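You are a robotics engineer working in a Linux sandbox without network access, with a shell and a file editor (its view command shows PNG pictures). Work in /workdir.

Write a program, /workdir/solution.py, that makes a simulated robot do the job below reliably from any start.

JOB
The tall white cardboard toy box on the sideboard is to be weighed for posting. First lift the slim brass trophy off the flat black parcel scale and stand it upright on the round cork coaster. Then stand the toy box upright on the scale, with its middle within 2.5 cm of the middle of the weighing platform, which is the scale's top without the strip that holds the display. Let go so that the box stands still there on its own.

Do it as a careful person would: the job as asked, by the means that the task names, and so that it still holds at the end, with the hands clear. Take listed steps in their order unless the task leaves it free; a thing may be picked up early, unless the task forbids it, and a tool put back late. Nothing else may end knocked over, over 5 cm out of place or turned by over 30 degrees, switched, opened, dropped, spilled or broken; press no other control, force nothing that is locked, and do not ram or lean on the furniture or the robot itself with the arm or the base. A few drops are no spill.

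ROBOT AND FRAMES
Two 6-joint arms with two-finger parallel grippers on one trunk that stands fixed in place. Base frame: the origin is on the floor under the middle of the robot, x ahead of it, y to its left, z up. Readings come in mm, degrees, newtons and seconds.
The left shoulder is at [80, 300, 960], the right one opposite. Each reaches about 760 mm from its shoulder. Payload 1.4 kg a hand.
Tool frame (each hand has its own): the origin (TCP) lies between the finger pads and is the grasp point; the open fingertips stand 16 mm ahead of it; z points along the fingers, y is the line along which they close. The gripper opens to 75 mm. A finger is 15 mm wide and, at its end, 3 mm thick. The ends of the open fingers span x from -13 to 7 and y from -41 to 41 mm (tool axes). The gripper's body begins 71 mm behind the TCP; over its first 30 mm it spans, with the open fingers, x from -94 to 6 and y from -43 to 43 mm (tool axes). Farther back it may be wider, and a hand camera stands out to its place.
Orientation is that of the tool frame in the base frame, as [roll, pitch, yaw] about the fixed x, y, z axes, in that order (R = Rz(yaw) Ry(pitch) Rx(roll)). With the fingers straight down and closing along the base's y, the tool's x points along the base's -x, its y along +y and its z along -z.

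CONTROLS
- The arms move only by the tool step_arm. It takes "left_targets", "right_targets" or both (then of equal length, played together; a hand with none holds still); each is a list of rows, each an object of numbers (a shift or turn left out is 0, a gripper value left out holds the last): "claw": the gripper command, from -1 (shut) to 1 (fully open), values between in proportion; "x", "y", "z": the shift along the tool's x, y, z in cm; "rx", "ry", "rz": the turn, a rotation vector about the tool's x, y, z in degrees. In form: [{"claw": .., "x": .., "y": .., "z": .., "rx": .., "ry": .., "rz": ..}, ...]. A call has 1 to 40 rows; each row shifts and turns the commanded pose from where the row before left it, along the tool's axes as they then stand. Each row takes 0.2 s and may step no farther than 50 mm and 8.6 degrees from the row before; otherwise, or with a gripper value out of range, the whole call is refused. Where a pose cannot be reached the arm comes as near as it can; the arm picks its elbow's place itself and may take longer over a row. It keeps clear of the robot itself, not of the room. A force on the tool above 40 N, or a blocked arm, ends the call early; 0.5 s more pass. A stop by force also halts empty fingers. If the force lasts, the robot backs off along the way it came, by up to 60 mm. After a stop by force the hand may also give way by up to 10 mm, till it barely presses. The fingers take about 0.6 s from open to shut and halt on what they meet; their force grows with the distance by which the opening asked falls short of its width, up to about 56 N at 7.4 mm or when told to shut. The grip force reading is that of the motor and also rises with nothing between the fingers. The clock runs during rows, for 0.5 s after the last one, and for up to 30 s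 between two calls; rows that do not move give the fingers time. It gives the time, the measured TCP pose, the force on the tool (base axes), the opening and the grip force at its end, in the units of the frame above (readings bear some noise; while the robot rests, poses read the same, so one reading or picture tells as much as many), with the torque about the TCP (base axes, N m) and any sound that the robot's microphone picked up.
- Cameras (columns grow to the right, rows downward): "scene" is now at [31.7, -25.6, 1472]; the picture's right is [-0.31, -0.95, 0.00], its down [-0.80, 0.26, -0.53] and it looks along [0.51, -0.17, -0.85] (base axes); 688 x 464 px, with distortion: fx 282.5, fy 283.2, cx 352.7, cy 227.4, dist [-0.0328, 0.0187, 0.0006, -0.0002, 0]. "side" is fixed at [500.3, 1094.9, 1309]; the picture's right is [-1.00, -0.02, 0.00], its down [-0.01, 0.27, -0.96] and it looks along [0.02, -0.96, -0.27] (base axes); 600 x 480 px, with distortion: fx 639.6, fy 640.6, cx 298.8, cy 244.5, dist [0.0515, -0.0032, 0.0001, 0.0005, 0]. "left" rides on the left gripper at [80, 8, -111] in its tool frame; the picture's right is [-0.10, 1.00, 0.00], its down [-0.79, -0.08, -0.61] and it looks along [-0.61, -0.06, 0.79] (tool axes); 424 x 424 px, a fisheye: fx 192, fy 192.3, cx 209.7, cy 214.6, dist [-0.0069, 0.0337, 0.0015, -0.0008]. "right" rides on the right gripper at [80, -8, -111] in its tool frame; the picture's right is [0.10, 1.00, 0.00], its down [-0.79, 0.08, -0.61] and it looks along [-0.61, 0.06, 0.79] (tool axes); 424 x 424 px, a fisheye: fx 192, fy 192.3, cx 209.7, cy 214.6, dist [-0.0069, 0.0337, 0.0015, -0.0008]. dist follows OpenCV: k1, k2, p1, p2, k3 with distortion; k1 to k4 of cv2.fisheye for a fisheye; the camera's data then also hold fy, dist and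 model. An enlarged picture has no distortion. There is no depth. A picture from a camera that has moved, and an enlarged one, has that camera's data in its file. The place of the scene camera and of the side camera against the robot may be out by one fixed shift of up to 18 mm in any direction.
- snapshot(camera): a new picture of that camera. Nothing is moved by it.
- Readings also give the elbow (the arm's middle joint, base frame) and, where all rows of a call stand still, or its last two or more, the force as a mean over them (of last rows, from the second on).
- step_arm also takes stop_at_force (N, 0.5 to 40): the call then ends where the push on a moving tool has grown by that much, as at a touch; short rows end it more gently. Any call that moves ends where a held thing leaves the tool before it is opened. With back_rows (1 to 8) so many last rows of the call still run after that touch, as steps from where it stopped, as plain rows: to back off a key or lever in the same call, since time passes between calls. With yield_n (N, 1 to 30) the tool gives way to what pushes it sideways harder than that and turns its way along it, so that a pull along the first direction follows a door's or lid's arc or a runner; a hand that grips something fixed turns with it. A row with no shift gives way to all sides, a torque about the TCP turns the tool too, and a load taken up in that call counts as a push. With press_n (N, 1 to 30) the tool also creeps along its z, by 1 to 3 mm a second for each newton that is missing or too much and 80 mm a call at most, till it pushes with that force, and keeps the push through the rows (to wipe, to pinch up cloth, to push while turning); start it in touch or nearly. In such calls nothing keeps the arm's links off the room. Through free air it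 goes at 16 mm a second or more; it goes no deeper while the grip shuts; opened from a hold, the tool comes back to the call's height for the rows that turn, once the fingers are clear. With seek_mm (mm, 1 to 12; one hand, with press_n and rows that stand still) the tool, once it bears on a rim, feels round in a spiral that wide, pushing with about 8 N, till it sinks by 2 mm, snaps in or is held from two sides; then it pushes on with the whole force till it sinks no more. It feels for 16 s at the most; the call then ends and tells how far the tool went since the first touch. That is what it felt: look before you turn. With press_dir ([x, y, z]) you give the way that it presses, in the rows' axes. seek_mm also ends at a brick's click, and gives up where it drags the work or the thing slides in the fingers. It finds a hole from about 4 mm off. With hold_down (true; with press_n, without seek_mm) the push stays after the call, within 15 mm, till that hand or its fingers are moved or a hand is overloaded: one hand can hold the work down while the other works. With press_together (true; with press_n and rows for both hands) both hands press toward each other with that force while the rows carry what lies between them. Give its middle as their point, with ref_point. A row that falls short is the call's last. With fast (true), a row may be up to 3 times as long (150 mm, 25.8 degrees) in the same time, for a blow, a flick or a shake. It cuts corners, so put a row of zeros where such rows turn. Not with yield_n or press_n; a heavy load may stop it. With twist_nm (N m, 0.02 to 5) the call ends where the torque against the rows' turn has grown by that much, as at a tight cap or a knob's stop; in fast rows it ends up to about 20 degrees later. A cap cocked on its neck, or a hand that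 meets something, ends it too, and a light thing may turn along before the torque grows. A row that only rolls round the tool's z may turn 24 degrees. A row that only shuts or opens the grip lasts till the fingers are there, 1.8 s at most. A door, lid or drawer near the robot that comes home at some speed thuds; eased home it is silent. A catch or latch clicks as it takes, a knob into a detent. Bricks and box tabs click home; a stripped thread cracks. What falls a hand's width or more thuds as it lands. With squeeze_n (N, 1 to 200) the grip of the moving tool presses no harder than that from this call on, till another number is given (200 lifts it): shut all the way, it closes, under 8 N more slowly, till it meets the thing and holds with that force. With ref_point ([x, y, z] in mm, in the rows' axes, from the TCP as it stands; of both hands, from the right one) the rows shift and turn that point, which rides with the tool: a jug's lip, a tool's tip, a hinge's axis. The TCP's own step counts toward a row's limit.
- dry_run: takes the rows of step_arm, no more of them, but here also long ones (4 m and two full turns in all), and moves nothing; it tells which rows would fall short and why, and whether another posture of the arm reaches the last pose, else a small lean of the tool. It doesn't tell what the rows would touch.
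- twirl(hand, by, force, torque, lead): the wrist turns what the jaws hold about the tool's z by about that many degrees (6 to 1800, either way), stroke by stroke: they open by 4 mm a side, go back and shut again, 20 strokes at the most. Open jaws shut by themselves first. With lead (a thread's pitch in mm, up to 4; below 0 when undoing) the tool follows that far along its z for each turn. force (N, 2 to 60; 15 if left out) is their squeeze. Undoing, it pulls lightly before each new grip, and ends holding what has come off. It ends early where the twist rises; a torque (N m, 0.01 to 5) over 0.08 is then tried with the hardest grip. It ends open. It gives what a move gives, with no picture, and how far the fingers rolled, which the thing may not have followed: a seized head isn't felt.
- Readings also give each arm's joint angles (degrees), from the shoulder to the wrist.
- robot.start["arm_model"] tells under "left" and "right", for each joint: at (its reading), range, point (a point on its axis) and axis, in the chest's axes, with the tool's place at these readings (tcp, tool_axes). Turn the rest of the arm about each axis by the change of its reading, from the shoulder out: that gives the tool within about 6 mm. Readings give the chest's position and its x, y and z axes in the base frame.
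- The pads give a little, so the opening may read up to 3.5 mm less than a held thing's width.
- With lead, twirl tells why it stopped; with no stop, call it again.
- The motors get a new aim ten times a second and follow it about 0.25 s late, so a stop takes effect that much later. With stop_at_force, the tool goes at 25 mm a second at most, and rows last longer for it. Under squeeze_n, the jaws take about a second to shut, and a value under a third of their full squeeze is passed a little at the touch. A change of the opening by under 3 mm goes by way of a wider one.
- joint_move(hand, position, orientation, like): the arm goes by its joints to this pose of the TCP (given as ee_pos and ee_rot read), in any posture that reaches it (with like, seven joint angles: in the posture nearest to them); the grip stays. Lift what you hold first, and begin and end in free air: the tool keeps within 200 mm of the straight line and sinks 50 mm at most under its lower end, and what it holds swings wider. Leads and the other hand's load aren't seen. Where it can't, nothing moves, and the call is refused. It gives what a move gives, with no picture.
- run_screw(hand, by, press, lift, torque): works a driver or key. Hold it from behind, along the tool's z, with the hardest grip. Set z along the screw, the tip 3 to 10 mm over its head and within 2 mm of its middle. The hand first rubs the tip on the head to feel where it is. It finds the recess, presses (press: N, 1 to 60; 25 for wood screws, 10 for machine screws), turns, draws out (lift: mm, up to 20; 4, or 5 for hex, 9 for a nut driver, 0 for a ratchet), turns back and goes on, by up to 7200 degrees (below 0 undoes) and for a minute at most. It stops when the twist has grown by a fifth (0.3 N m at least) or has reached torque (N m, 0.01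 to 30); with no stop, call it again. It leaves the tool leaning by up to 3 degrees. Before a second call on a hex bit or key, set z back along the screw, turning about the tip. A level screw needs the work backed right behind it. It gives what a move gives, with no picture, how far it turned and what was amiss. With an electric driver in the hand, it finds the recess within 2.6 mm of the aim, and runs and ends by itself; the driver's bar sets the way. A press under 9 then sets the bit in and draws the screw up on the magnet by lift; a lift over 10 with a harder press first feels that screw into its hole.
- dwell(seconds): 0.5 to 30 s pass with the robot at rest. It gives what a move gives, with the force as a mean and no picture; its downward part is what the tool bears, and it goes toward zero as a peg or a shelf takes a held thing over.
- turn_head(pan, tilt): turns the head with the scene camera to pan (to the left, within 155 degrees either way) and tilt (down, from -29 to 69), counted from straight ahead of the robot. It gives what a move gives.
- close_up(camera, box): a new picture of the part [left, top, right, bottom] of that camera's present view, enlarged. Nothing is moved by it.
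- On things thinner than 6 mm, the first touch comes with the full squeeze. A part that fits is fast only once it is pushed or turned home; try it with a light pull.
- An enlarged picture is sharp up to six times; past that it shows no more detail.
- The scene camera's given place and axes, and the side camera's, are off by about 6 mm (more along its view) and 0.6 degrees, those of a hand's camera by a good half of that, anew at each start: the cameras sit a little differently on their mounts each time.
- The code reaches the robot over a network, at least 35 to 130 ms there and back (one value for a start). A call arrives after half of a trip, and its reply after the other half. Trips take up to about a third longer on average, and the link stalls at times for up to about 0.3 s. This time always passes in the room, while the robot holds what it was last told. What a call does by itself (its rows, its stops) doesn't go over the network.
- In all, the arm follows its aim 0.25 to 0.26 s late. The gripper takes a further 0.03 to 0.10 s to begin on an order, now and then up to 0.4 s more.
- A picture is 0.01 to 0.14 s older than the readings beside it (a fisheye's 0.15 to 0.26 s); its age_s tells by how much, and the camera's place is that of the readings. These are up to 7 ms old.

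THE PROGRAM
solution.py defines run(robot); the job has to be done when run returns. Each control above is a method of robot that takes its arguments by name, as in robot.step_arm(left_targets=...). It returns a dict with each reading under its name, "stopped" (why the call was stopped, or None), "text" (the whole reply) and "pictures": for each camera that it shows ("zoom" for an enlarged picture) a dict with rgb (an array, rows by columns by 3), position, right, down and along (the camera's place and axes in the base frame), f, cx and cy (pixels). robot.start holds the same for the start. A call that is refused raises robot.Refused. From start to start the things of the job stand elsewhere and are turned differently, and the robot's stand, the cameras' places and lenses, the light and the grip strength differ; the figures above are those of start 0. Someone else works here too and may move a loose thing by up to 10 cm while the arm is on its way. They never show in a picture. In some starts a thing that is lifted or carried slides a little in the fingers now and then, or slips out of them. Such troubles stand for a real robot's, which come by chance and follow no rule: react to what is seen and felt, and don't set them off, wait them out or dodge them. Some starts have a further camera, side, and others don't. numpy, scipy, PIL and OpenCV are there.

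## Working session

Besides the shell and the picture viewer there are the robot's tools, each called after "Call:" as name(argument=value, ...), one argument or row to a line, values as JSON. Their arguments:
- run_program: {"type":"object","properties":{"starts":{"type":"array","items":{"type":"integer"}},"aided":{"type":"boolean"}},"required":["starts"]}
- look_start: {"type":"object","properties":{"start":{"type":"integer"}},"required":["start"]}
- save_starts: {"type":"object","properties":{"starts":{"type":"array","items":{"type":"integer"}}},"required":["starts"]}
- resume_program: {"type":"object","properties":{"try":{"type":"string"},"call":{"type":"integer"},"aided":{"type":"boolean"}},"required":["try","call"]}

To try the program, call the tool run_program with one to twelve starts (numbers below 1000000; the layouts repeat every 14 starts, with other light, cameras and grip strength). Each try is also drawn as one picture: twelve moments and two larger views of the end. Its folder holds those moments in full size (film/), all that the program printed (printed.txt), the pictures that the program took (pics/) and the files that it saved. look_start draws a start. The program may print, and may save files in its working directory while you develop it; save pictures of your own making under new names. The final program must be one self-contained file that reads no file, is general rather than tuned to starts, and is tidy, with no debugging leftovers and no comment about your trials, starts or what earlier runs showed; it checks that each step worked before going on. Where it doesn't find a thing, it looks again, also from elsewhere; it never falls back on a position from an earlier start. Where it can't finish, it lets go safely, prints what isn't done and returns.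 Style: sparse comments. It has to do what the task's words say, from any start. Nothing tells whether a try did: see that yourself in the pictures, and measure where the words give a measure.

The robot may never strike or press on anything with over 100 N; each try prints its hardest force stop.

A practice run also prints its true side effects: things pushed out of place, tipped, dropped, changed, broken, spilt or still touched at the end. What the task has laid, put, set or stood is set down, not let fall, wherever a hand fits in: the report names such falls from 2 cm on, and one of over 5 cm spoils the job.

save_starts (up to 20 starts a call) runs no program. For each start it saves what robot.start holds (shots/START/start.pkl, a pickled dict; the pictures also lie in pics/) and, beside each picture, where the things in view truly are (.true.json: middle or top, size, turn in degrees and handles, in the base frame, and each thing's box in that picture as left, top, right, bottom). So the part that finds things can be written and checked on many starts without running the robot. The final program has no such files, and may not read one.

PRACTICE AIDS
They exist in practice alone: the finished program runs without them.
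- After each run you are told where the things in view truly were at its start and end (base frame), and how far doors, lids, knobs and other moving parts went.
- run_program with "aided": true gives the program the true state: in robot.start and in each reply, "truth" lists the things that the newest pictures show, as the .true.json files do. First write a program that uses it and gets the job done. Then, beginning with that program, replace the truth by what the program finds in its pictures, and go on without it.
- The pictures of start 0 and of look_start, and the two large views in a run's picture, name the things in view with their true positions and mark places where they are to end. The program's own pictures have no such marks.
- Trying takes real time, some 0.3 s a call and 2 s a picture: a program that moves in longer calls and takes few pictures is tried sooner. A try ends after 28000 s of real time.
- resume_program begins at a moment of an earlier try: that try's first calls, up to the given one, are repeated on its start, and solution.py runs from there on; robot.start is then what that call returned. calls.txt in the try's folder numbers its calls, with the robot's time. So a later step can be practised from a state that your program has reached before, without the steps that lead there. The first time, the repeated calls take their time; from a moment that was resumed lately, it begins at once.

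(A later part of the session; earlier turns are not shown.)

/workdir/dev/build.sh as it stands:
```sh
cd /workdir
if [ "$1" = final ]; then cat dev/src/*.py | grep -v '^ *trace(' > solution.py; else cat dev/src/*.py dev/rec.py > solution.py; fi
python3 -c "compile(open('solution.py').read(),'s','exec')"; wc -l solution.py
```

```bash
cd /workdir; cat dev/src/a_vision.py dev/src/b_body.py
```

```text
"""Stand the trophy on the coaster, then the toy box on the parcel scale.

Things are found by fitting their outlines to pictures. The head camera tells where they stand
relative to each other, the hand camera where a thing is relative to the fingers.
Units are mm and degrees. A pose is a 4x4 matrix; a thing's origin is the middle of its foot.
"""
import itertools

import cv2
import numpy as np
from scipy.spatial.transform import Rotation

UP = np.array([0.0, 0.0, 1.0])


# ---------------------------------------------------------------- geometry

def unit(v):
    return v / np.maximum(np.linalg.norm(v, axis=-1, keepdims=True), 1e-9)


def turn(rotvec):
    return Rotation.from_rotvec(rotvec, degrees=True).as_matrix()


def rotvec(matrix):
    return Rotation.from_matrix(matrix).as_rotvec(degrees=True)


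def pose(position, rotation=np.eye(3)):
    m = np.eye(4)
    m[:3, :3], m[:3, 3] = rotation, position
    return m


def apply(m, points):
    return points @ m[:3, :3].T + m[:3, 3]


def nudge(m, delta, pivot=(0.0, 0.0, 0.0)):
    """Shift a pose by delta[:3] and turn it by delta[3:] (base axes) about a point of its own."""
    rotation = turn(delta[3:]) @ m[:3, :3]
    return pose(apply(m, np.asarray(pivot)) + delta[:3] - rotation @ pivot, rotation)


def difference(a, b):
    return np.r_[a[:3, 3] - b[:3, 3], rotvec(a[:3, :3] @ b[:3, :3].T)]


def wrap(degrees):
    return (degrees + 180) % 360 - 180


def heading(v):
    return np.degrees(np.arctan2(v[1], v[0]))


def angle(a, b):
    return np.degrees(np.arccos(np.clip(unit(a) @ unit(b), -1, 1)))


def swing(a, b):
    """The shortest turn that takes direction a to direction b."""
    return turn(unit(np.cross(a, b)) * angle(a, b))


def lean(m):
    return angle(m[:3, 2], UP)


def upright(m):
    return pose(m[:3, 3], swing(m[:3, 2], UP) @ m[:3, :3])


def raised(m, height):
    return pose(m[:3, 3] + height * UP, m[:3, :3])


def at_height(m, z):
    return raised(m, z - m[2, 3])


def apart(a, b):
    """The level distance between two poses."""
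    return np.linalg.norm(a[:2, 3] - b[:2, 3])


def span(half, step):
    count = int(half // step)
    return np.arange(-count, count + 1) * float(step)


def grid(*axes):
    return np.stack(np.meshgrid(*axes, indexing='ij'), -1).reshape(-1, len(axes))


# ---------------------------------------------------------------- shapes

def line(a, b, step=6.0):
    a, b = np.array(a, float), np.array(b, float)
    count = max(int(np.linalg.norm(b - a) / step), 1)
    t = (np.arange(count)[:, None] + 0.5) / count
    return np.c_[a + t * (b - a), np.tile(unit(b - a), (count, 1))]


def arc(centre, radius, start=0.0, end=360.0, step=6.0):
    count = max(int(np.radians(end - start) * radius / step), 1)
    a = np.radians(start + (end - start) * (np.arange(count) + 0.5) / count)
    c, s = np.cos(a), np.sin(a)
    return np.c_[centre + radius * np.c_[c, s, 0 * a], -s, c, 0 * a]


def loop(corners, step=6.0):
    return np.vstack([line(a, b, step) for a, b in zip(corners, corners[1:] + corners[:1])])


class Shape:
    """edges(eye) gives rows of point and tangent; inner and outer are probes for the colour cue."""
    round, plain, enough = False, 0.8, 0.4

    def outline(self, eye):
        edges = self.edges(eye)
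        rays = unit(eye - edges[:, :3])
        steps = np.r_[2:30:1.5, 30:220:5]
        hidden = self.solid(edges[:, None, :3] + steps[:, None] * rays[:, None]).any(1)
        return edges[~hidden]

    def solid(self, points):
        return np.zeros(points.shape[:-1], bool)

    def foot(self):
        x, y = self.half
        return (arc(np.zeros(3), x) if self.round else loop([(x, y, 0), (-x, y, 0), (-x, -y, 0), (x, -y, 0)]))[:, :3]


class Coaster(Shape):
    name, cue, round, enough = 'coaster', 'warm', True, 0.5
    radius, height, half = 49.5, 6.0, (50.0, 50.0)
    middle = np.array([0.0, 0.0, height])
    seat = middle
    inner = np.vstack([arc(middle, 20, step=15), arc(middle, 40, step=15)])[:, :3]
    outer = arc(middle, 63, step=15)[:, :3]

    def edges(self, eye):
        facing = heading(eye)
        return np.vstack([arc(self.middle, self.radius, facing + 90, facing + 270, 4),
                          arc(np.zeros(3), self.radius, facing - 80, facing + 80, 4)])


class Scale(Shape):
    """The display strip lies toward -x; seat is the middle of the platform without it."""
    name, cue = 'scale', 'light'
    height, half = 18.0, (110.0, 85.0)
    middle = np.array([0.0, 0.0, height])
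    seat = np.array([18.0, 0.0, height])
    inner = grid([-92.0, -76.0], [-26.0, -13.0, 0.0, 13.0, 26.0], [height])
    outer = np.vstack([grid([-104.0, -62.0], [-36.0, -18.0, 0.0, 18.0, 36.0], [height]),
                       grid([-92.0, -76.0], [-39.0, 39.0], [height])])

    def edges(self, eye):
        x, y, r, z = 109.0, 84.0, 20.0, self.height
        parts = [loop([(-96, -30, z), (-72, -30, z), (-72, 30, z), (-96, 30, z)], 3)]
        for s in (1, -1):
            parts += [line((s * x, r - y, z), (s * x, y - r, z)), line((r - x, s * y, z), (x - r, s * y, z))]
        for k, (sx, sy) in enumerate([(1, 1), (-1, 1), (-1, -1), (1, -1)]):
            parts.append(arc(np.array([sx * (x - r), sy * (y - r), z]), r, 90 * k, 90 * k + 90))
        return np.vstack(parts)


class Trophy(Shape):
    name, cue, round = 'trophy', 'warm', True
    height, half = 194.0, (30.0, 30.0)
    hold, slide, pitches = np.array([8.0, 0.0, 154.0]), 13.0, (20.0, 12.0)
    squeeze, widths, stride = 40.0, (35.0, 46.0), 130.0
    middle = np.array([0.0, 0.0, 110.0])
    levels = np.array([0, 30, 33, 50.5, 80, 95, 109, 148, 157, 173, 188.5, 194])
    radii = np.array([30, 30, 21, 6.5, 5.5, 12, 5, 5, 16, 21, 12, 0])
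    inner = np.vstack([grid([0.0], [0.0], np.arange(40.0, 190, 10)), grid([0.0], [-11.0, 11.0], [36.0, 166.0, 178.0])])
    outer = np.vstack([grid([0.0], [-20.0, 20.0], np.arange(80.0, 135, 10)), grid([0.0], [-31.0, 31.0], [160.0, 175.0, 190.0])])

    def solid(self, points):
        radius = np.interp(points[..., 2], self.levels, self.radii, left=0, right=0)
        return np.hypot(points[..., 0], points[..., 1]) < radius - 0.3

    def edges(self, eye):
        facing, distance = np.arctan2(eye[1], eye[0]), np.hypot(eye[0], eye[1])
        parts, limits = [], []
        for z0, z1, r0, r1 in zip(self.levels, self.levels[1:], self.radii, self.radii[1:]):
            cosine = (r0 + (r1 - r0) / (z1 - z0) * (eye[2] - z0)) / distance
            limits.append(np.arccos(np.clip(cosine, -1, 1)))
            if abs(cosine) < 1:
                for a in (facing + limits[-1], facing - limits[-1]):
                    c, s = np.cos(a), np.sin(a)
                    parts.append(line((r0 * c, r0 * s, z0), (r1 * c, r1 * s, z1), 4))
        for z, r, below, above in zip(self.levels, self.radii, [0.0] + limits, limits):
            if r > 10:
                low, high = np.degrees(sorted([below, above]))
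                low = 0.0 if z < 40 else low
                if high - low > 5:
                    middle = np.degrees(facing)
                    parts += [arc(z * UP, r, middle + low, middle + high, 4), arc(z * UP, r, middle - high, middle - low, 4)]
        return np.vstack(parts)


class Box(Shape):
    """The long side runs along x; the hang tab stands on the +y face."""
    name, cue, plain, enough = 'toy box', 'light', 0.25, 0.55
    length, width, height, tab = 142.0, 52.0, 220.0, 26.0
    half = (length / 2, width / 2)
    hold, slide, pitches = np.array([-25.0, 0.0, 145.0]), 45.0, (8.0, 12.0)
    squeeze, widths, stride = 20.0, (45.0, 58.0), 50.0
    middle = np.array([0.0, 0.0, height / 2])
    inner = grid([-55.0, 0.0, 55.0], [-15.0, 15.0], [15.0, 40.0])
    outer = np.vstack([grid([-85.0, 85.0], [-30.0, 0.0, 30.0], [0.0]), grid([-60.0, -20.0, 20.0, 60.0], [-42.0, 42.0], [0.0])])

    def solid(self, points):
        half = np.array([self.length, self.width, self.height]) / 2
        return (np.abs(points - self.middle) < half - 0.05).all(-1)

    def edges(self, eye):
        x, y, z = self.length / 2, self.width / 2, self.height
        corners = [(x, y), (-x, y), (-x, -y), (x, -y)]
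        parts = [loop([c + (level,) for c in corners], 5) for level in (0, z)]
        parts += [line(c + (0,), c + (z,), 7) for c in corners]
        tab = [(10 - x, y, z), (10 - x, y, z + self.tab), (x - 10, y, z + self.tab), (x - 10, y, z)]
        return np.vstack(parts + [line(a, b, 7) for a, b in zip(tab, tab[1:])])


class Fingers(Shape):
    """The silhouette of the open fingers as their own hand's camera sees it, in the tool frame."""
    name, cue, plain = 'fingers', 'light', 0.0
    middle = np.array([0.0, 0.0, -15.0])
    inner = outer = middle[None]
    strokes = np.array([[(8, 39.5, 7), (8, 43.2, -12)], [(8, 43.6, -14), (8, 55.8, -45)], [(-8, 37.5, 10), (-30, 37.5, -19)]])

    def edges(self, eye):
        return np.vstack([line(a, b, 1.5) for side in (1, -1) for a, b in self.strokes * [1, side, 1]])


COASTER, SCALE, TROPHY, BOX, FINGERS = Coaster(), Scale(), Trophy(), Box(), Fingers()
FLAT, TALL = (COASTER, SCALE), (TROPHY, BOX)


# ---------------------------------------------------------------- pictures

def sample(image, uv):
    flat = uv.reshape(-1, 2).astype(np.float32)
    padded = np.pad(flat, ((0, -len(flat) % 512), (0, 0))).reshape(-1, 512, 2)
    values = cv2.remap(image, padded, None, cv2.INTER_LINEAR)
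    return values.reshape(-1, *image.shape[2:])[:len(flat)].reshape(uv.shape[:-1] + image.shape[2:])


def blur(image, sigma):
    return cv2.GaussianBlur(image, (0, 0), sigma)


def camera_pose(picture):
    axes = Rotation.from_matrix([picture['right'], picture['down'], picture['along']]).as_matrix()
    return pose(picture['position'], axes.T)


class View:
    """One picture with its camera. hides(eye, rays) tells which rays end on the robot."""

    def __init__(self, picture, hides=None, camera=None):
        camera = camera_pose(picture) if camera is None else camera
        self.eye, self.axes = camera[:3, 3], camera[:3, :3].T
        self.focal = np.array([picture['f'], picture.get('fy', picture['f'])])
        self.centre = np.array([picture['cx'], picture['cy']])
        self.fisheye = picture.get('model') == 'fisheye'
        self.dist = np.r_[picture.get('dist', []), np.zeros(5)][:5]
        self.rgb = np.asarray(picture['rgb'], np.float32)[..., :3]
        self.size = np.array(self.rgb.shape[1::-1])
        self.log = np.log(blur(self.rgb, 0.7) + 14)
        self.free = self.free_pixels(hides)
        self.maps = {}

    def project(self, points):
        d = (points - self.eye) @ self.axes.T
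        k = self.dist
        if self.fisheye:
            r = np.maximum(np.hypot(d[..., 0], d[..., 1]), 1e-6)
            t = np.minimum(np.arctan2(r, d[..., 2]), 1.6)
            q = t * t
            xy = d[..., :2] * (t * (1 + q * (k[0] + q * (k[1] + q * (k[2] + q * k[3])))) / r)[..., None]
        else:
            xy = d[..., :2] / np.maximum(d[..., 2:], 1.0)
            q = np.minimum((xy ** 2).sum(-1, keepdims=True), 3.0)
            xy = xy * (1 + q * (k[0] + q * (k[1] + q * k[4]))) + 2 * xy * (xy @ k[[3, 2]])[..., None] + q * k[[3, 2]]
        return self.centre + self.focal * xy

    def rays(self, uv):
        camera = np.array([[self.focal[0], 0, self.centre[0]], [0, self.focal[1], self.centre[1]], [0, 0, 1]])
        uv = np.asarray(uv, float).reshape(-1, 1, 2)
        xy = cv2.fisheye.undistortPoints(uv, camera, self.dist[:4]) if self.fisheye else cv2.undistortPoints(uv, camera, self.dist)
        return unit(np.c_[xy[:, 0], np.ones(len(xy))]) @ self.axes

    def free_pixels(self, hides, cell=6):
        columns, rows = -(-self.size // cell)
        uv = grid(np.arange(rows), np.arange(columns))[:, ::-1] * cell + (cell - 1) / 2
        free = np.ones(len(uv), bool)
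        if self.fisheye:
            free &= np.linalg.norm(uv - self.centre, axis=1) < 1.17 * self.focal[0]
        if hides:
            free[free] = ~hides(self.eye, self.rays(uv[free]))
        free = cv2.resize(free.reshape(rows, columns).astype(np.float32), None, fx=cell, fy=cell)
        free = free[:self.size[1], :self.size[0]].copy()
        free[:3], free[-3:], free[:, :3], free[:, -3:] = 0, 0, 0, 0
        return free

    def pixels_per_mm(self, point):
        return self.focal[0] / np.linalg.norm(point - self.eye)

    def normals(self, points, tangents):
        uv = self.project(points)
        along = unit(self.project(points + 0.5 * tangents) - uv)
        return uv, np.stack([-along[..., 1], along[..., 0]], -1)

    def edge_map(self):
        """Edge directions as doubled angles, weak and strong edges counting nearly alike."""
        if 'edges' not in self.maps:
            sharp = self.log - blur(self.log, 3.0)
            gx, gy = (cv2.Sobel(sharp, cv2.CV_32F, *d, scale=1 / 8) for d in ((1, 0), (0, 1)))
            xx, yy, xy = (blur(product.mean(2), 0.8) for product in (gx * gx, gy * gy, gx * gy))
            self.maps['edges'] = np.dstack([xx - yy, 2 * xy]) * (self.free / (xx + yy + 0.008 ** 2))[..., None]
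        return self.maps['edges']

    def cue_map(self, cue):
        if cue not in self.maps:
            r, g, b = cv2.split(blur(self.rgb, 1.0))
            if cue == 'warm':
                amount = np.clip(((r - b) / (r + b + 12) - 0.08) / 0.12, 0, 1)
                self.maps[cue] = amount * np.clip((g - b) / np.maximum(r - b, 1) / 0.12 - 1.5, 0, 1)
            else:
                self.maps[cue] = np.log(np.minimum(r, g) + 14)
        return self.maps[cue]

    def contrast(self, shape, rotation, positions):
        """How much more of the shape's cue lies inside it than around it, for each position."""
        means = []
        for probes in (shape.inner, shape.outer):
            uv = self.project(positions[:, None] + probes @ rotation.T)
            free = sample(self.free, uv)
            means.append((sample(self.cue_map(shape.cue), uv) * free).sum(1) / np.maximum(free.sum(1), 1e-3))
            means.append(free.sum(1))
        return np.clip(means[0] - means[2], -0.8, 0.8) * (np.minimum(means[1], means[3]) > 1.5)


# ---------------------------------------------------------------- finding things

def face(shape, m, eye):
    """A round thing's pose, turned about its axis so that its x points at the eye."""
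    if not shape.round:
        return m
    return m @ pose(np.zeros(3), turn(heading(apply(np.linalg.inv(m), eye)) * UP))


def unspun(shape, m, like):
    """A round thing's pose, with the turn about its axis taken from another pose."""
    return pose(m[:3, 3], swing(like[:3, 2], m[:3, 2]) @ like[:3, :3]) if shape.round else m


def agreement(edge_map, uv, normals):
    """1 where a clear picture edge has that normal, -1 where one runs across it."""
    nx, ny = normals.T
    return (sample(edge_map, uv) * np.c_[nx * nx - ny * ny, 2 * nx * ny]).sum(-1)


def distinct(shape, poses, spacing, count):
    kept = []
    for m in poses:
        gaps = [difference(m, other) for other in kept]
        if all(np.linalg.norm(g[:3]) > spacing or (not shape.round and abs(g[5]) > 20) for g in gaps):
            kept.append(m)
            if len(kept) == count:
                break
    return kept


def search(view, shape, guesses, shifts, step, count=4, colour=0.4):
    """The best few distinct poses among all guesses moved by all shifts."""
    scale = view.pixels_per_mm(apply(guesses[0], shape.middle))
    softness = max(0.4 * step * scale, 0.6)
    edge_map = blur(view.edge_map(), softness) * np.hypot(1, softness / 2.5)
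    tiles = np.unique(np.round(shifts / 160), axis=0, return_inverse=True)[1].ravel()
    found = []
    for guess, tile in itertools.product(guesses, range(tiles.max() + 1)):
        positions = guess[:3, 3] + shifts[tiles == tile]
        m = face(shape, pose(positions.mean(0), guess[:3, :3]), view.eye)
        rotation = m[:3, :3]
        edges = shape.outline(apply(np.linalg.inv(m), view.eye))[::2]
        points = edges[:, :3] @ rotation.T
        normals = view.normals(points + m[:3, 3], edges[:, 3:] @ rotation.T)[1]
        score = agreement(edge_map, view.project(positions[:, None] + points), normals).mean(1)
        score += colour * np.minimum(view.contrast(shape, rotation, positions), shape.plain)
        found += [(score[k], pose(positions[k], rotation)) for k in np.argsort(-score)[:12]]
    return distinct(shape, [m for _, m in sorted(found, key=lambda f: -f[0])], 2.5 * step, count)


def match_edges(view, uv, normals, reach):
    """The offset along each normal of the likeliest picture edge, and how clear that edge is."""
    offsets = np.arange(-reach - 3, reach + 4.0)
    along = normals[:, ::-1] * [1, -1]
    places = uv[:, None, None] + offsets[:, None, None] * normals[:, None, None] + span(2, 1)[:, None] * along[:, None, None]
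    profile = sample(view.log, places).mean(2)
    slope = (profile[:, 2:] - profile[:, :-2]) / 2
    slope = slope[:, 1:-1] - 0.6 * np.median(slope, axis=1, keepdims=True)
    strength = np.sqrt((slope ** 2).mean(2))
    left, middle, right = strength[:, :-2], strength[:, 1:-1], strength[:, 2:]
    peak = (middle >= left) & (middle >= right)
    offsets = offsets[3:-3]
    merit = peak * np.sqrt(middle) * np.exp(-0.5 * (offsets / reach) ** 2)
    rows, k = np.arange(len(uv)), merit.argmax(1)
    a, b, c = left[rows, k], middle[rows, k], right[rows, k]
    fine = np.clip(0.5 * (c - a) / np.maximum(2 * b - a - c, 1e-6), -0.5, 0.5)
    found = offsets[k] + fine
    clear = np.clip(agreement(view.edge_map(), uv + found[:, None] * normals, normals) * 1.4 - 0.3, 0, 1)
    return found, peak[rows, k] * clear


class Sighting:
    """A fitted pose. support is the share of the unhidden outline that lies on picture edges."""

    def __init__(self, m, support, seen, contrast):
        self.pose, self.support, self.seen, self.contrast = m, support, seen, contrast

    def merit(self):
        return self.support * np.sqrt(self.seen) + 0.3 * self.contrast

    def shows(self, shape):
        return self.support > shape.enough and self.seen > 0.15


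def refine(view, shape, start, sigma, reach, prior=None):
    """Fit the outline to the picture's edges; sigma (shift, turn) bounds the change from the prior."""
    prior = start if prior is None else prior
    sigma = np.maximum(np.asarray(sigma, float), 1e-3)
    centre = pose(shape.middle)
    delta = difference(start @ centre, prior @ centre)
    reach = max(reach * view.pixels_per_mm(apply(start, shape.middle)), 3)
    for radius in np.round(np.r_[np.geomspace(reach, 2, 7), 2]):
        m = nudge(prior, delta, shape.middle)
        edges = shape.outline(apply(np.linalg.inv(m), view.eye))
        uv, normals = view.normals(apply(m, edges[:, :3]), edges[:, 3:] @ m[:3, :3].T)
        free = sample(view.free, uv) > 0.9
        if free.sum() < 12:
            return Sighting(m, 0.0, 0.0, 0.0)
        points, uv, normals = edges[free, :3], uv[free], normals[free]
        offsets, clear = match_edges(view, uv, normals, radius)
        moved = [view.project(apply(nudge(prior, delta + 0.1 * e, shape.middle), points)) for e in np.eye(6)]
        jacobian = np.stack([((other - uv) * normals).sum(1) / 0.1 for other in moved], 1)
        change, errors = np.zeros(6), offsets
        for softness in (0.8, 0.5, 0.35):
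            weighted = jacobian.T * clear / (1 + (errors / (softness * radius)) ** 2) ** 2 * 0.2
            change = np.linalg.solve(weighted @ jacobian + np.diag(sigma ** -2), weighted @ offsets - delta / sigma ** 2)
            errors = offsets - jacobian @ change
        delta = delta + change
    m = nudge(prior, delta, shape.middle)
    contrast = view.contrast(shape, face(shape, m, view.eye)[:3, :3], m[None, :3, 3])[0]
    return Sighting(m, np.mean(clear * np.exp(-0.5 * errors ** 2)), free.mean(), min(contrast, shape.plain))


def best_fit(view, shape, starts, sigma, reach, prior=None):
    return max((refine(view, shape, m, sigma, reach, prior) for m in starts), key=Sighting.merit)


# ---------------------------------------------------------------- the robot's own body

def hand_solid(q, width, margin):
    """Which points (tool frame) lie in the fingers, the gripper's body or the wrist."""
    x, y, z = q[..., 0], np.abs(q[..., 1]), q[..., 2]
    back = 16 - z
    finger = ((back > -margin) & (back < 87) & (x < 7 + margin) & (x > np.maximum(-13 - 1.2 * back, -94) - margin)
              & (y > width / 2 - margin) & (y < width / 2 + 3 + 0.4 * back + margin))
    body = (z < margin - 69) & (z > -105 - margin) & (x > -94 - margin) & (x < 8 + margin) & (y < 70 + margin)
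    wrist = (z < -100) & (z > -270) & (x > -120 - margin) & (x < margin - 10) & (y < 38 + margin)
    return finger | body | wrist


def near_link(eye, rays, a, b, radius):
    """Which rays pass within radius of the link from a to b."""
    points = np.linspace(a, b, 12) - eye
    depth = rays @ points.T
    return ((depth > 0) & ((points ** 2).sum(1) - depth ** 2 < radius ** 2)).any(1)
```

```bash
cd /workdir; cat dev/src/c_arm.py dev/src/d_eyes.py
```

```text
class Trouble(Exception):
    """A step did not work; the attempt is given up."""


def tool(azimuth, pitch):
    """The tool's axes with the fingers pointing along azimuth, pitch below level, closing level."""
    return turn(azimuth * UP) @ turn([0.0, 90.0 + pitch, 0.0])


def backed(m, distance):
    """The pose moved back, level, against the way the fingers point."""
    return pose(m[:3, 3] - distance * unit(m[:3, 2] * [1, 1, 0]), m[:3, :3])


def between(a, b, step, turn_step=8.0):
    d = difference(b, a)
    count = int(np.ceil(max(np.linalg.norm(d[:3]) / step, np.linalg.norm(d[3:]) / turn_step, 1)))
    return [nudge(a, d * k / count) for k in range(1, count + 1)]


def rows_through(poses):
    rows = []
    for a, b in zip(poses, poses[1:]):
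        d = np.linalg.inv(a) @ b
        rows.append(dict(zip(('x', 'y', 'z', 'rx', 'ry', 'rz'), np.r_[d[:3, 3] / 10, rotvec(d[:3, :3])].tolist())))
    return rows


class Arm:
    """One arm, steered in the head camera's frame.

    offset and skew take the reading to the true hand; bias is how far the command must lead the reading.
    """

    def __init__(self, robot, side):
        self.robot, self.side = robot, side
        start = robot.start
        self.shoulder = np.array(start['chest position']) + start['arm_model'][side]['point'][0]
        self.take(start)
        self.mount = np.linalg.inv(self.reading) @ camera_pose(start['pictures'][side])
        self.mount_support = FINGERS.enough
        self.command = self.reading
        self.bias, self.offset, self.skew = np.zeros(6), np.zeros(3), np.eye(3)
        self.outward = np.sign(self.shoulder[1])
        self.load = self.grip = self.unloaded_bias = None

    def take(self, reply):
        axes = Rotation.from_euler('xyz', reply[self.side + '_ee_rot'], degrees=True).as_matrix()
        self.reading = pose(reply[self.side + '_ee_pos'], axes)
        self.width = reply[self.side + '_width']
        self.elbow = np.array(reply[self.side + '_elbow'])

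    @property
    def hand(self):
        return pose(self.reading[:3, 3] + self.offset, self.reading[:3, :3] @ self.skew)

    @property
    def held(self):
        return self.hand @ self.grip

    def correct(self, hand):
        self.offset = hand[:3, 3] - self.reading[:3, 3]
        self.skew = self.reading[:3, :3].T @ hand[:3, :3]

    def order(self, target):
        """The command under which the hand should come to rest at target."""
        return nudge(pose(target[:3, 3] - self.offset, target[:3, :3] @ self.skew.T), self.bias)

    def level_axes(self):
        """Rows: the level direction in which the fingers point, its left, and up."""
        forward = unit(self.hand[:3, 2] * [1, 1, 0])
        return np.array([forward, np.cross(UP, forward), UP])

    def radial(self, point):
        return heading(point - self.shoulder)

    def tucked(self, azimuth):
        """A pose drawn in toward the shoulder, clear of the furniture."""
        return pose(self.shoulder * [1, 1, 0] + turn(azimuth * UP) @ [285.0, 0.0, 1000.0], tool(azimuth, 25.0))

    def play(self, rows, **options):
        for k in range(0, len(rows), 40):
            reply = self.robot.step_arm(**{self.side + '_targets': rows[k:k + 40]}, **options)
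            self.take(reply)
            if reply['stopped']:
                self.command, self.bias = self.reading, np.zeros(6)
            self.check_width()
            if reply['stopped']:
                raise Trouble(f'the {self.side} arm was stopped: {reply["stopped"]}')

    def check_width(self):
        shape = self.load
        if shape and not shape.widths[0] < self.width < shape.widths[1]:
            self.load = None
            raise Trouble(f'the {shape.name} is not between the fingers')

    def send(self, commands, step):
        path = [self.command]
        for command in commands:
            path += between(path[-1], command, step, min(8.0, step / 3))
        self.command = path[-1]
        self.play(rows_through(path) + [{'x': 0.0}])

    def move(self, *targets, step=30.0):
        self.send([self.order(t) for t in targets], step)

    def reach(self, target, step=20.0, within=2.5, tries=4):
        """Move to target and take up what the soft joints leave over."""
        for _ in range(tries):
            self.move(target, step=step)
            miss = difference(target, self.hand)
            if np.linalg.norm(miss[:3]) < within and np.linalg.norm(miss[3:]) < within / 2:
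                break
            bias = self.bias + 0.8 * miss
            if np.linalg.norm(bias[:3]) > 90 or np.linalg.norm(bias[3:]) > 18:
                raise Trouble(f'the {self.side} hand does not get where it is sent')
            self.bias = bias
        return np.linalg.norm(miss[:3])

    def can_follow(self, targets):
        path = [self.command] + [self.order(t) for t in targets]
        return 'fall short' not in self.robot.dry_run(**{self.side + '_targets': rows_through(path)})['text']

    def jaws(self, width, **options):
        self.play([{'claw': float(np.clip(width / 37.5 - 1, -1, 1))}, {'x': 0.0}, {'x': 0.0}], **options)

    def hides_nearby(self, eye, rays):
        local = np.linalg.inv(self.hand)
        points = apply(local, eye) + np.arange(56.0, 170, 4)[:, None] * (rays @ local[:3, :3].T)[:, None]
        return hand_solid(points, self.width, 1.5).any(1)

    def hides_from_afar(self, eye, rays):
        hand = self.hand
        wrist = apply(hand, np.array([-44.0, 0.0, -240.0]))
        hidden = near_link(eye, rays, self.shoulder, self.elbow, 60) | near_link(eye, rays, self.elbow, wrist, 55)
        near = near_link(eye, rays, hand[:3, 3], wrist, 130) & ~hidden
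        local = np.linalg.inv(hand)
        depths = np.linalg.norm(hand[:3, 3] - eye) + np.arange(-330.0, 60, 7)
        points = apply(local, eye) + depths[:, None] * (rays[near] @ local[:3, :3].T)[:, None]
        hidden[near] = hand_solid(points, self.width, 5.0).any(1)
        return hidden

    def calibrate(self, picture):
        """Find the camera's true place on the hand from the open fingers in its picture."""
        view = View(picture, camera=self.mount)
        starts = search(view, FINGERS, [np.eye(4)], grid(*[span(12, 2)] * 3), 2, count=3)
        best = best_fit(view, FINGERS, starts, [6, 6, 6, 0.3, 0.3, 0.3], 2.5, np.eye(4))
        trace('mount', '%.2f' % best.support, best.pose[:3, 3])
        if best.support > self.mount_support:
            self.mount, self.mount_support = np.linalg.inv(best.pose) @ self.mount, best.support

    def view(self):
        picture = self.robot.snapshot(camera=self.side)['pictures'][self.side]
        if self.width > 73 and self.mount_support < 0.85:
            self.calibrate(picture)
        return View(picture, self.hides_nearby, self.hand @ self.mount)


# ---------------------------------------------------------------- the head camera

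AREA = grid(np.arange(360.0, 830, 7), span(490, 7), [0.0])
GAZES = [(-8, 47), (-25, 42), (12, 42), (-8, 58)]
LEANS = [turn(a * UP) @ [tilt, 0.0, 0.0] for tilt in (5, 10, 15) for a in range(0, 360, 30)]


def outside(shape, m, points):
    """The level distance of points from the thing's footprint; negative within it."""
    local = apply(np.linalg.inv(m), points)[..., :2]
    if shape.round:
        return np.linalg.norm(local, axis=-1) - shape.half[0]
    beyond = np.abs(local) - shape.half
    return np.linalg.norm(np.maximum(beyond, 0), axis=-1) + np.minimum(beyond.max(-1), 0)


def meets(shape, m, eye, rays):
    """Which rays pass through the thing."""
    middle = apply(m, shape.middle)
    met = near_link(eye, rays, m[:3, 3], apply(m, shape.height * UP), np.linalg.norm(shape.half) + 10)
    local = np.linalg.inv(m)
    depths = np.linalg.norm(middle - eye) + span(140, 4)
    met[met] = shape.solid(apply(local, eye) + depths[:, None] * (rays[met] @ local[:3, :3].T)[:, None]).any(1)
    return met


class Head:
    """Keeps where each thing is, in the head camera's frame; level is the sideboard's top."""

    def __init__(self, robot, arms):
        self.robot, self.arms = robot, arms
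        self.places = {}
        self.level = self.wide = None

    def gaze(self, pan, tilt):
        self.robot.turn_head(pan=pan, tilt=tilt)
        self.robot.dwell(seconds=0.5)
        self.wide = View(self.robot.snapshot(camera='scene')['pictures']['scene'])

    def hider(self, things=()):
        def hides(eye, rays):
            masks = [arm.hides_from_afar(eye, rays) for arm in self.arms]
            return np.any(masks + [meets(s, self.places[s], eye, rays) for s in things], axis=0)
        return hides

    def in_front_of(self, shape, m):
        def distance(s, place):
            return np.linalg.norm(apply(place, s.middle) - self.wide.eye)
        return [s for s in TALL if s is not shape and s in self.places and distance(s, self.places[s]) < distance(shape, m)]

    def close_up(self, points, things=()):
        uv = self.wide.project(points)
        low = np.clip(uv.min(0), 0, self.wide.size - 60)
        high = np.clip(uv.max(0), low + 60, self.wide.size)
        reply = self.robot.close_up(camera='scene', box=[int(v) for v in (*low, *high)])
        return View(reply['pictures']['zoom'], self.hider(things))

    def zoom(self, shape, m, below=10.0):
        corners = grid(*[(-h - 35, h + 35) for h in shape.half], (-below, shape.height + 35))
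        return self.close_up(apply(m, corners), self.in_front_of(shape, m))

    def obscured(self, shape):
        m, eye = self.places[shape], self.wide.eye
        points = apply(m, shape.outline(apply(np.linalg.inv(m), eye))[:, :3])
        return self.hider(self.in_front_of(shape, m))(eye, unit(points - eye)).mean() > 0.5

    def confirm(self, shape, guess, leaning=False):
        """The standing thing's pose, if a close-up shows it near the guess."""
        view = self.zoom(shape, guess)
        if leaning:
            guesses = [nudge(upright(guess), np.r_[0, 0, 0, tilt], shape.middle) for tilt in LEANS]
            starts = search(view, shape, guesses, grid(span(30, 3), span(30, 3), [0.0]), 3)
            best = best_fit(view, shape, starts, [15, 15, 4, 3, 3, 10], 5)
        else:
            starts = search(view, shape, [guess], grid(span(15, 3), span(15, 3), [0.0]), 3, count=2)
            sigma = [25, 25, 25 if self.level is None else 8, 0.7, 0.7, 10]
            best = best_fit(view, shape, starts, sigma, 5, face(shape, guess, view.eye))
        trace('confirm', shape, view, best)
        plausible = best.shows(shape) and best.seen > 0.3 and best.contrast > 0.15
        return self.grounded(shape, best.pose) if plausible else None

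    def candidates(self, shape):
        levels = np.arange(700.0, 1000, 45) if self.level is None else [self.level + 9 * (shape in TALL)]
        yaws = [0.0] if shape.round else np.arange(-90.0, 90, 12) if shape is BOX else np.arange(-180.0, 180, 9)
        view = self.close_up(np.vstack([AREA + np.mean(levels) * UP, [AREA[:, 0].max(), 0.0, np.mean(levels) + 250]]))
        starts = search(view, shape, [pose(z * UP, turn(yaw * UP)) for z in levels for yaw in yaws], AREA, 7, count=12)
        if shape is BOX:
            starts += [m @ pose(np.zeros(3), turn(180 * UP)) for m in starts]
        sigma = [25, 25, 40 if self.level is None else 8, 0.1, 0.1, 10]
        fits = sorted((refine(view, shape, m, sigma, 10) for m in starts), key=Sighting.merit, reverse=True)
        trace('candidates', shape, view, *fits[:4])
        return distinct(shape, [fit.pose for fit in fits], 15, 3)

    def sightings(self, shape):
        if shape in self.places:
            yield self.confirm(shape, self.places[shape])
        guesses = self.candidates(shape)
        for leaning in (False, True)[:1 + (shape in TALL)]:
            for guess in guesses:
                yield self.confirm(shape, guess, leaning)

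    def find(self, shape):
        """Look for a standing thing where it was last seen, then all over the sideboard."""
        m = next((m for m in self.sightings(shape) if m is not None), None)
        if m is not None:
            self.places[shape] = m
        return m is not None

    def grounded(self, shape, m):
        """The pose slid along the line of sight onto whatever the thing stands on."""
        if lean(m) > 4:
            return m
        if self.level is None:
            self.level = m[2, 3]
        height = self.floor(m[:3, 3]) if shape in TALL else self.level
        sight = apply(m, shape.middle) - self.wide.eye
        return upright(pose(m[:3, 3] + sight * (height - m[2, 3]) / sight[2], m[:3, :3]))

    def survey(self):
        """Find all four things in one gaze, turning the head if one of them doesn't show."""
        for gaze in ([None] if self.wide else []) + GAZES:
            if gaze:
                self.gaze(*gaze)
            missing = next((shape for shape in FLAT + TALL if not self.find(shape)), None)
            if missing is None:
                return
        raise Trouble(f'cannot see the {missing.name} standing on the sideboard')

    def has_moved(self, shape):
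        if self.obscured(shape):
            return False
        m = self.confirm(shape, self.places[shape], lean(self.places[shape]) > 4)
        return m is None or apart(m, self.places[shape]) > 10

    def clearance(self, shape, m):
        """How far the thing's foot, set down below m, would stay from the rims of scale and coaster."""
        foot = apply(upright(m), shape.foot())
        depths = [outside(base, self.places[base], foot) for base in FLAT]
        return min(max(d.min(), -d.max()) for d in depths)

    def floor(self, point):
        return self.level + sum(s.height for s in FLAT if s in self.places and outside(s, self.places[s], point) < 0)

    def seat(self, base):
        return apply(self.places[base], base.seat)
```

```bash
cd /workdir; cat dev/src/e_job.py; cat dev/rec.py; cat dev/h_reach.py
```

```text
# ---------------------------------------------------------------- the job

STEPS = ((TROPHY, COASTER), (BOX, SCALE))
TOLERANCE = 14.0
STANDOFF = 130.0
CARRY_CLEARANCE = 16.0
ATTEMPTS = 9
HAND_POINTS = np.array([(0, side * y, z) for side in (1, -1)
                        for y, z in ((41, 16), (52, -30), (66, -65), (66, -100), (35, -150), (35, -200))], float)


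class Plan:
    """Which arm takes a thing, and from which side (azimuth) and at which pitch."""

    def __init__(self, arm, shape, base, place, azimuth, pitch):
        self.arm, self.shape, self.base, self.azimuth = arm, shape, base, azimuth
        if shape.round:
            place = pose(place[:3, 3], swing(UP, place[:3, 2]) @ turn(azimuth * UP))
        self.place = place
        self.grasp = pose(place[:3, 3], swing(UP, place[:3, 2])) @ pose(turn(azimuth * UP) @ shape.hold, tool(azimuth, pitch))
        self.standoff = backed(self.grasp, STANDOFF)
        self.gate = arm.tucked(arm.radial(self.standoff[:3, 3]))

    def placed(self, seat):
        """The thing's pose on seat, turned so that the hand comes straight from the shoulder."""
        return pose(seat, turn(wrap(self.arm.radial(seat) - self.azimuth) * UP) @ upright(self.place)[:3, :3])

    def release(self, seat):
        return self.placed(seat) @ np.linalg.inv(self.place) @ self.grasp


class Job:
    def __init__(self, robot):
        self.robot = robot
        self.arms = [Arm(robot, 'right'), Arm(robot, 'left')]
        self.head = Head(robot, self.arms)

    def get_ready(self):
        for arm in self.arms:
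            drawn_back = raised(arm.hand, 15)
            drawn_back[0, 3] = min(drawn_back[0, 3], 290.0)
            arm.move(drawn_back, arm.tucked(8 * arm.outward))

    def plan(self, shape, base):
        place, seat = self.head.places[shape], self.head.seat(base)
        other = BOX if shape is TROPHY else TROPHY
        options = []
        for arm, pitch in itertools.product(self.arms, shape.pitches):
            radial = arm.radial(place[:3, 3])
            azimuths = radial + span(40, 5) if shape.round else heading(upright(place)[:3, 0]) + np.array([0.0, 180.0])
            for azimuth in azimuths:
                plan = Plan(arm, shape, base, place, wrap(azimuth), pitch)
                slant = abs(wrap(azimuth - radial))
                stops = [plan.gate, plan.standoff, plan.grasp, plan.release(seat), backed(plan.release(seat), STANDOFF)]
                swept = np.vstack([apply(m, HAND_POINTS) for a, b in zip(stops, stops[1:]) for m in between(a, b, 20)])
                gap = min(outside(other, self.head.places[other], swept).min(), 45.0)
                stretch = sum(share * np.linalg.norm((p - arm.shoulder)[:2]) for share, p in ((1.0, place[:3, 3]), (0.2, seat)))
                if gap > 8 and slant < 80:
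                    options.append((stretch + 1.5 * slant - 6 * gap + 10 * abs(pitch - shape.pitches[0]), plan, stops))
        for _, plan, stops in sorted(options, key=lambda option: option[0])[:25]:
            if plan.arm.can_follow(stops[:3] + [raised(m, 50) for m in stops[2:4]] + stops[3:]):
                return plan
        raise Trouble(f'no hand can take the {shape.name} to the {base.name}')

    def align(self, plan, slack):
        """Correct the hand's pose by where its camera shows the standing thing, within slack (mm)."""
        arm, shape, view = plan.arm, plan.shape, plan.arm.view()
        axes = arm.level_axes()
        step = 5 if slack > 20 else 3
        guesses = [nudge(plan.place, np.r_[0, 0, 0, roll * axes[0]], shape.middle) for roll in span(slack / 5, 3)]
        starts = search(view, shape, guesses, grid(span(slack, 2 * step), span(slack, step), span(slack, step)) @ axes, step)
        sigma = [slack / 2] * 3 + [max(slack / 10, 1.5)] * 3
        best = best_fit(view, shape, starts, sigma, 1.2 * step, face(shape, plan.place, view.eye))
        trace('sight', shape, view, best)
        if not best.shows(shape):
            raise Trouble(f'the {shape.name} is not where the hand expects it')
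        arm.correct(plan.place @ np.linalg.inv(unspun(shape, best.pose, plan.place)) @ arm.hand)

    def approach(self, plan):
        arm, shape = plan.arm, plan.shape
        arm.move(plan.gate, plan.standoff)
        self.align(plan, 45)
        if self.head.has_moved(shape):
            raise Trouble(f'the {shape.name} has been moved')
        for distance, slack, step, tries in ((STANDOFF, 15, 20, 2), (85, 12, 20, 3), (85, 9, 20, 2), (42, 9, 12, 1), (0, 9, 12, 2)):
            arm.reach(backed(plan.grasp, distance), step=step, tries=tries)
            self.align(plan, slack)
        if arm.reach(plan.grasp, step=12, within=3.5, tries=6) > 7:
            raise Trouble(f'the fingers do not get round the {shape.name}')

    def grasp(self, plan):
        arm = plan.arm
        arm.jaws(0, squeeze_n=plan.shape.squeeze)
        arm.load, arm.grip, arm.unloaded_bias = plan.shape, np.linalg.inv(arm.hand) @ plan.place, arm.bias
        arm.check_width()
        self.check_hold(arm)

    def check_hold(self, arm):
        """Renew how the thing sits in the fingers (hand camera) and where it is (head camera)."""
        shape, held, axes = arm.load, arm.held, arm.level_axes()
        views = arm.view(), self.head.zoom(shape, held, below=60.0)
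        guesses = [nudge(held, np.r_[0, 0, 0, tilt * axes[1]], shape.hold) for tilt in span(20, 4)]
        drops = np.arange(-75.0, 20, 3)
        starts = ([held] + search(views[0], shape, guesses, grid(span(16, 4), [0.0], drops) @ axes, 3, 2, colour=0)
                  + search(views[1], shape, guesses, grid(span(8, 4), span(15, 3), drops) @ axes, 3, 3, colour=0))
        pairs = [[refine(view, shape, m, [6, 6, 5, 2, 2, 3], 6) for view in views] for m in starts]
        near, far = max(pairs, key=lambda pair: sum(fit.support * np.sqrt(fit.seen) for fit in pair) + 0.05 * (pair is pairs[0]))
        trace('sight', shape, views[0], near)
        trace('watch', shape, views[1], far)
        poses = [unspun(shape, fit.pose, held) for fit in (near, far) if fit.shows(shape)]
        if not poses:
            raise Trouble(f'the {shape.name} is not where it should be in the hand')
        arm.grip = np.linalg.inv(arm.hand) @ poses[0]
        arm.correct(poses[-1] @ np.linalg.inv(arm.grip))
        self.head.places[shape] = arm.held
        trace('grip', arm)
        if np.linalg.inv(arm.grip)[2, 3] > shape.hold[2] + shape.slide:
            raise Trouble(f'the {shape.name} has slid too far in the fingers')

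    def bring(self, arm, target, **options):
        """Bring the held thing to a pose."""
        arm.reach(target @ np.linalg.inv(arm.grip), **options)

    def goal(self, plan):
        return plan.placed(self.head.seat(plan.base))

    def carry_height(self):
        return self.head.level + SCALE.height + CARRY_CLEARANCE

    def next_stop(self, shape, at, goal):
        """The farthest point of the way within a stride, if possible not over a rim; the way draws in early."""
        way = between(at, goal, 8)
        for m in way:
            m[0, 3] = min(m[0, 3], max(goal[0, 3], at[0, 3] + 1.4 * (m[0, 3] - at[0, 3])))
        near = [m for m in way if apart(m, at) <= shape.stride]
        clear = [m for m in near if apart(m, at) > shape.stride / 2 and self.head.clearance(shape, m) > 6]
        return goal if len(near) == len(way) else (clear or near)[-1]

    def carry(self, plan):
        """Take the thing, low and upright, to just above its seat, looking at both after each stretch."""
        arm, base, height = plan.arm, plan.base, self.carry_height()
        for _ in range(30):
            if not (self.head.obscured(base) or self.head.find(base)):
                raise Trouble(f'the {base.name} is out of sight')
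            at, goal = arm.held, self.goal(plan)
            above = at[2, 3] - goal[2, 3]
            if apart(at, goal) < 5 and above < 14 and lean(at) < 2.5:
                return
            if apart(at, goal) < 12 and above > 4:
                self.bring(arm, raised(goal, 9), step=6, tries=2)
            elif at[2, 3] < height - 7 or lean(at) > 5:
                self.bring(arm, at_height(upright(at), min(height, at[2, 3] + 20)), step=8, within=5, tries=3)
            else:
                self.bring(arm, self.next_stop(plan.shape, at_height(at, height), at_height(goal, height)), step=12, within=5, tries=2)
            self.check_hold(arm)
        raise Trouble(f'the {plan.shape.name} does not come to rest over the {base.name}')

    def landing(self, plan):
        """The nearest level place for the held thing: its seat, or a spot on the way back."""
        held = upright(plan.arm.held)
        way_back = [m for m in [held] + between(held, upright(plan.place), 8) if self.head.clearance(plan.shape, m) > 15]
        spots = [at_height(m, self.head.floor(m[:3, 3])) for m in way_back] + [upright(plan.place)]
        goal = self.goal(plan)
        return goal if apart(goal, held) < 30 else min(spots + [goal], key=lambda m: apart(m, held))

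    def set_down(self, plan):
        """Lower the held thing until the hand stops sinking and no longer carries it."""
        arm, spot = plan.arm, self.landing(plan)
        if apart(arm.held, spot) > 12 or lean(arm.held) > 4:
            for stop in (upright(arm.held), spot):
                self.bring(arm, at_height(stop, self.carry_height()), step=10, within=5)
        hand = raised(spot, -3) @ np.linalg.inv(arm.grip)
        arm.move(hand, step=4)
        arm.bias = arm.unloaded_bias
        for _ in range(16):
            before = arm.hand[2, 3]
            arm.move(hand, step=4)
            if before - arm.hand[2, 3] < 1.5 and arm.hand[2, 3] - hand[2, 3] > 6:
                self.head.places[plan.shape] = spot
                return
            hand = raised(hand, -5)
        raise Trouble(f'the {plan.shape.name} finds no footing')

    def let_go(self, arm):
        arm.load = None
        if arm.width < 70:
            arm.jaws(arm.width + 10)
            arm.jaws(75)

    def withdraw(self, arm):
        arm.bias = np.zeros(6)
        room = np.linalg.norm((arm.hand[:3, 3] - arm.shoulder)[:2]) - 230
        arm.move(backed(arm.hand, np.clip(room, 0, STANDOFF)), step=15)
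        arm.correct(arm.reading)
        arm.move(arm.tucked(arm.radial(arm.hand[:3, 3])), arm.tucked(8 * arm.outward))

    def transfer(self, shape, base):
        plan = self.plan(shape, base)
        arm = plan.arm
        trace('plan', plan)
        if self.attempt(self.approach, plan) and self.attempt(self.grasp, plan):
            self.attempt(self.carry, plan)
        for _ in range(2):
            if not arm.load or self.attempt(self.set_down, plan):
                break
        for step in (self.let_go, self.withdraw):
            self.attempt(step, arm) or self.attempt(step, arm)

    def attempt(self, step, *arguments):
        try:
            step(*arguments)
        except (Trouble, self.robot.Refused) as trouble:
            print(f'Trouble: {trouble}')
            return False
        return True

    def is_done(self, shape, base):
        place = self.head.places[shape]
        trace('miss', shape.name, place[:2, 3] - self.head.seat(base)[:2])
        return apart(place, pose(self.head.seat(base))) < TOLERANCE and lean(place) < 4

    def do(self):
        """Work until a look with the hands clear shows both steps done; gives those that are not."""
        left = list(STEPS)
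        self.attempt(self.get_ready)
        for tries_left in range(ATTEMPTS, -1, -1):
            if not self.attempt(self.head.survey):
                break
            left = [step for step in STEPS if not self.is_done(*step)]
            if not left or not tries_left or not self.attempt(self.transfer, *left[0]):
                break
        return left


def run(robot):
    left = Job(robot).do()
    for shape, base in left:
        print(f'Not done: the {shape.name} is not seen standing in the middle of the {base.name}.')
    if not left:
        print('Done: the trophy stands on the coaster and the toy box on the scale.')


# ---- development recorder
import pickle, time
np.set_printoptions(precision=1, suppress=True, linewidth=200)
LOG = []
import builtins
_OUT = open('log.txt', 'w')
def say(*a): builtins.print(*a, file=_OUT, flush=True)
def print(*a):
    say('>>', *a); builtins.print('#%d' % len(LOG), *a)
TRUTH = {}
_N = {'trophy':'brass trophy','toy box':'toy robot box','scale':'parcel scale','coaster':'coaster'}
def _true(shape):
    t = TRUTH.get(_N[shape.name])
    if t is None: return ''
    return t
def trace(kind, *a):
    if kind in ('confirm', 'candidates', 'sight', 'watch'):
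        shape, view, fits = a[0], a[1], a[2:]
        t = _true(shape); s = ''
        for f in fits:
            e = ''
            if t:
                e = 'vs truth %s tilt %.1f/%s yaw %.1f/%s' % (apply(f.pose, t['size'][2] / 2 * UP) - t['centre'], angle(f.pose[:3, 2], UP), t['tilt'], heading(f.pose[:3, 0]), t['yaw'])
            else: e = 'at %s tilt %.1f yaw %.1f' % (f.pose[:3, 3], angle(f.pose[:3, 2], UP), heading(f.pose[:3, 0]))
            s += ' [%.2f %.2f %.2f %s]' % (f.support, f.seen, f.contrast, e if f is fits[0] else f.pose[:2, 3].round())
        say("  #%d" % len(LOG), kind, shape.name, s)
        if HOOK: HOOK(len(LOG), kind, shape, view, fits)
    elif kind == 'grip':
        arm = a[0]; g = np.linalg.inv(arm.grip)
        say('  grip tcp', g[:3, 3], 'lat %.1f' % apply(arm.grip, g[2, 3] * UP)[1], 'up', np.degrees(np.arcsin(arm.grip[1:3, 2])), 'off', arm.offset, rotvec(arm.skew), 'bias', arm.bias)
    elif kind == 'plan':
        p = a[0]; say('  plan', p.arm.side, p.shape.name, 'az %.0f radial %.0f' % (p.azimuth, p.arm.radial(p.place[:3, 3])), p.grasp[:3, 3], 'pitch %.0f' % (angle(p.grasp[:3, 2], UP) - 90))
    else: say('  ', kind, *a)
HOOK = None
_play = Arm.play
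def _traced(self, rows, **o):
    try: _play(self, rows, **o)
    finally:
        r = LOG[-1][2]
        ts = ''.join(' %s%s t%s' % (n[0], [int(v) for v in TRUTH[n]['centre']], TRUTH[n]['tilt']) for n in ('brass trophy', 'toy robot box') if n in TRUTH and self.load is not None and _N[self.load.name] == n)
        say('#%d t%.1f %s n%d hand %s read-cmd %s w %.1f g %.0f F %s%s' % (len(LOG), r['clock'], self.side[0], len(rows), self.hand[:3, 3], difference(self.reading, self.command), self.width, r[self.side + '_grip_force'], r[self.side + '_force'], ts),
              *[l for l in r['text'].split('\n') if not l.startswith(('left_', 'right_', 'clock', 'head', 'chest', 'right joints', 'left joints'))])
Arm.play = _traced
class _Rec:
    def __init__(self, robot): self.r = robot; self.start = robot.start; self.Refused = robot.Refused
    def __getattr__(self, name):
        def call(**k):
            rep = getattr(self.r, name)(**k)
            keep = dict(rep); keep['pictures'] = {c: {a: b for a, b in p.items() if a != 'rgb'} for c, p in rep.get('pictures', {}).items()}
            LOG.append((name, k, keep))
            for t in rep.get('truth', []):
                if 'centre' in t: TRUTH[t['name']] = t
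            if name == 'dry_run': say('  dry', rep['text'][:150])
            return rep
        return call
_run = run
def run(robot):
    t0 = time.process_time()
    try: _run(_Rec(robot))
    finally:
        print('cpu %.0f' % (time.process_time() - t0))
        if type(robot).__name__ != 'Fake':
            st = dict(robot.start); st['pictures'] = {c: {a: b for a, b in p.items() if a != 'rgb'} for c, p in st['pictures'].items()}
            pickle.dump((st, LOG), open('log.pkl', 'wb'))
def run(robot):
    job = Job(_Rec(robot)); job.get_ready(); job.head.survey()
    H = job.head; home = dict(H.places)
    def ring(r): return [turn(a * UP) @ [r, 0, 0] for a in range(0, 360, 45)]
    def show(shape, base):
        try:
            p = job.plan(shape, base); return '%s%.0f/%.0f' % (p.arm.side[0], p.azimuth, angle(p.grasp[:3, 2], UP) - 90)
        except Trouble: return 'NONE'
    for moved, step, r, yaws in ((BOX, STEPS[1], 100, (0, 30, -30)), (BOX, STEPS[1], 55, (0, 45, -45)), (TROPHY, STEPS[0], 70, (0,)), (COASTER, STEPS[0], 100, (0,)), (SCALE, STEPS[1], 100, (0,))):
        for yaw in yaws:
            out = []
            for d in ring(r):
                H.places = dict(home)
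                if step is STEPS[1]: H.places[TROPHY] = pose(H.seat(COASTER))
                H.places[moved] = nudge(home[moved], np.r_[d, 0, 0, yaw])
                out.append(show(*step))
            print(moved.name, r, yaw, *out)
```

```bash
cd /workdir; cat dev/sub.py; cat dev/short.sh dev/sum.sh; sh dev/build.sh; ls runs
```

```text
def sub(path, pairs):
    path='/workdir/dev/src/'+path
    s=open(path).read()
    for a,b in pairs:
        if isinstance(a,tuple):
            assert s.count(a[0])==1,(path,a[0],s.count(a[0]))
            i=s.index(a[0]); j=s.index(a[1],i+1) if a[1] else len(s)
            s=s[:i]+b+s[j:]
        else:
            assert s.count(a)==1,(path,a,s.count(a))
            s=s.replace(a,b)
    open(path,'w').write(s)
# short.sh dir from to : compact view of a log
awk -v a=$2 -v b=$3 '{ if (match($0,/#[0-9]+/)) n=substr($0,RSTART+1,RLENGTH-1)+0; if (n>=a && n<=b) print }' runs/$1/log.txt | grep -v 'confirm coaster\|confirm scale\|dry every' | sed -E 's/ F \[[^]]*\]//; s/read-cmd \[ *([^ ]+) +([^ ]+) +([^ ]+)[^]]*\]/rc \3/; s/ off \[.*//; s/ yaw [^]]*\]/]/; s/vs truth //; s/ +/ /g' | cut -c1-170
# sum.sh runprefix : grips, troubles and lowest supports
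for d in runs/$1*; do echo "== $d"; grep 'grip tcp\|>>\|  plan' $d/log.txt | sed -E 's/ *grip tcp \[ *([^ ]+) +[^ ]+ +([^]]+)\].* up \[ *[^ ]+ +([^]]+)\].*/\1,\2,\3/; s/ +/ /g; s/ radial.*//' | tr '\n' ';' | cut -c1-900; echo; done
1097 solution.py
002_start0
003_start0
005_start0
006_start0
007_start1
007_start2
007_start3
007_start4
008_start0
009_start1
009_start5
010_start5
010_start6
010_start7
010_start8
011_start10
011_start11
011_start12
011_start13
011_start14
011_start9
012_start6
012_start8
013_start7
```

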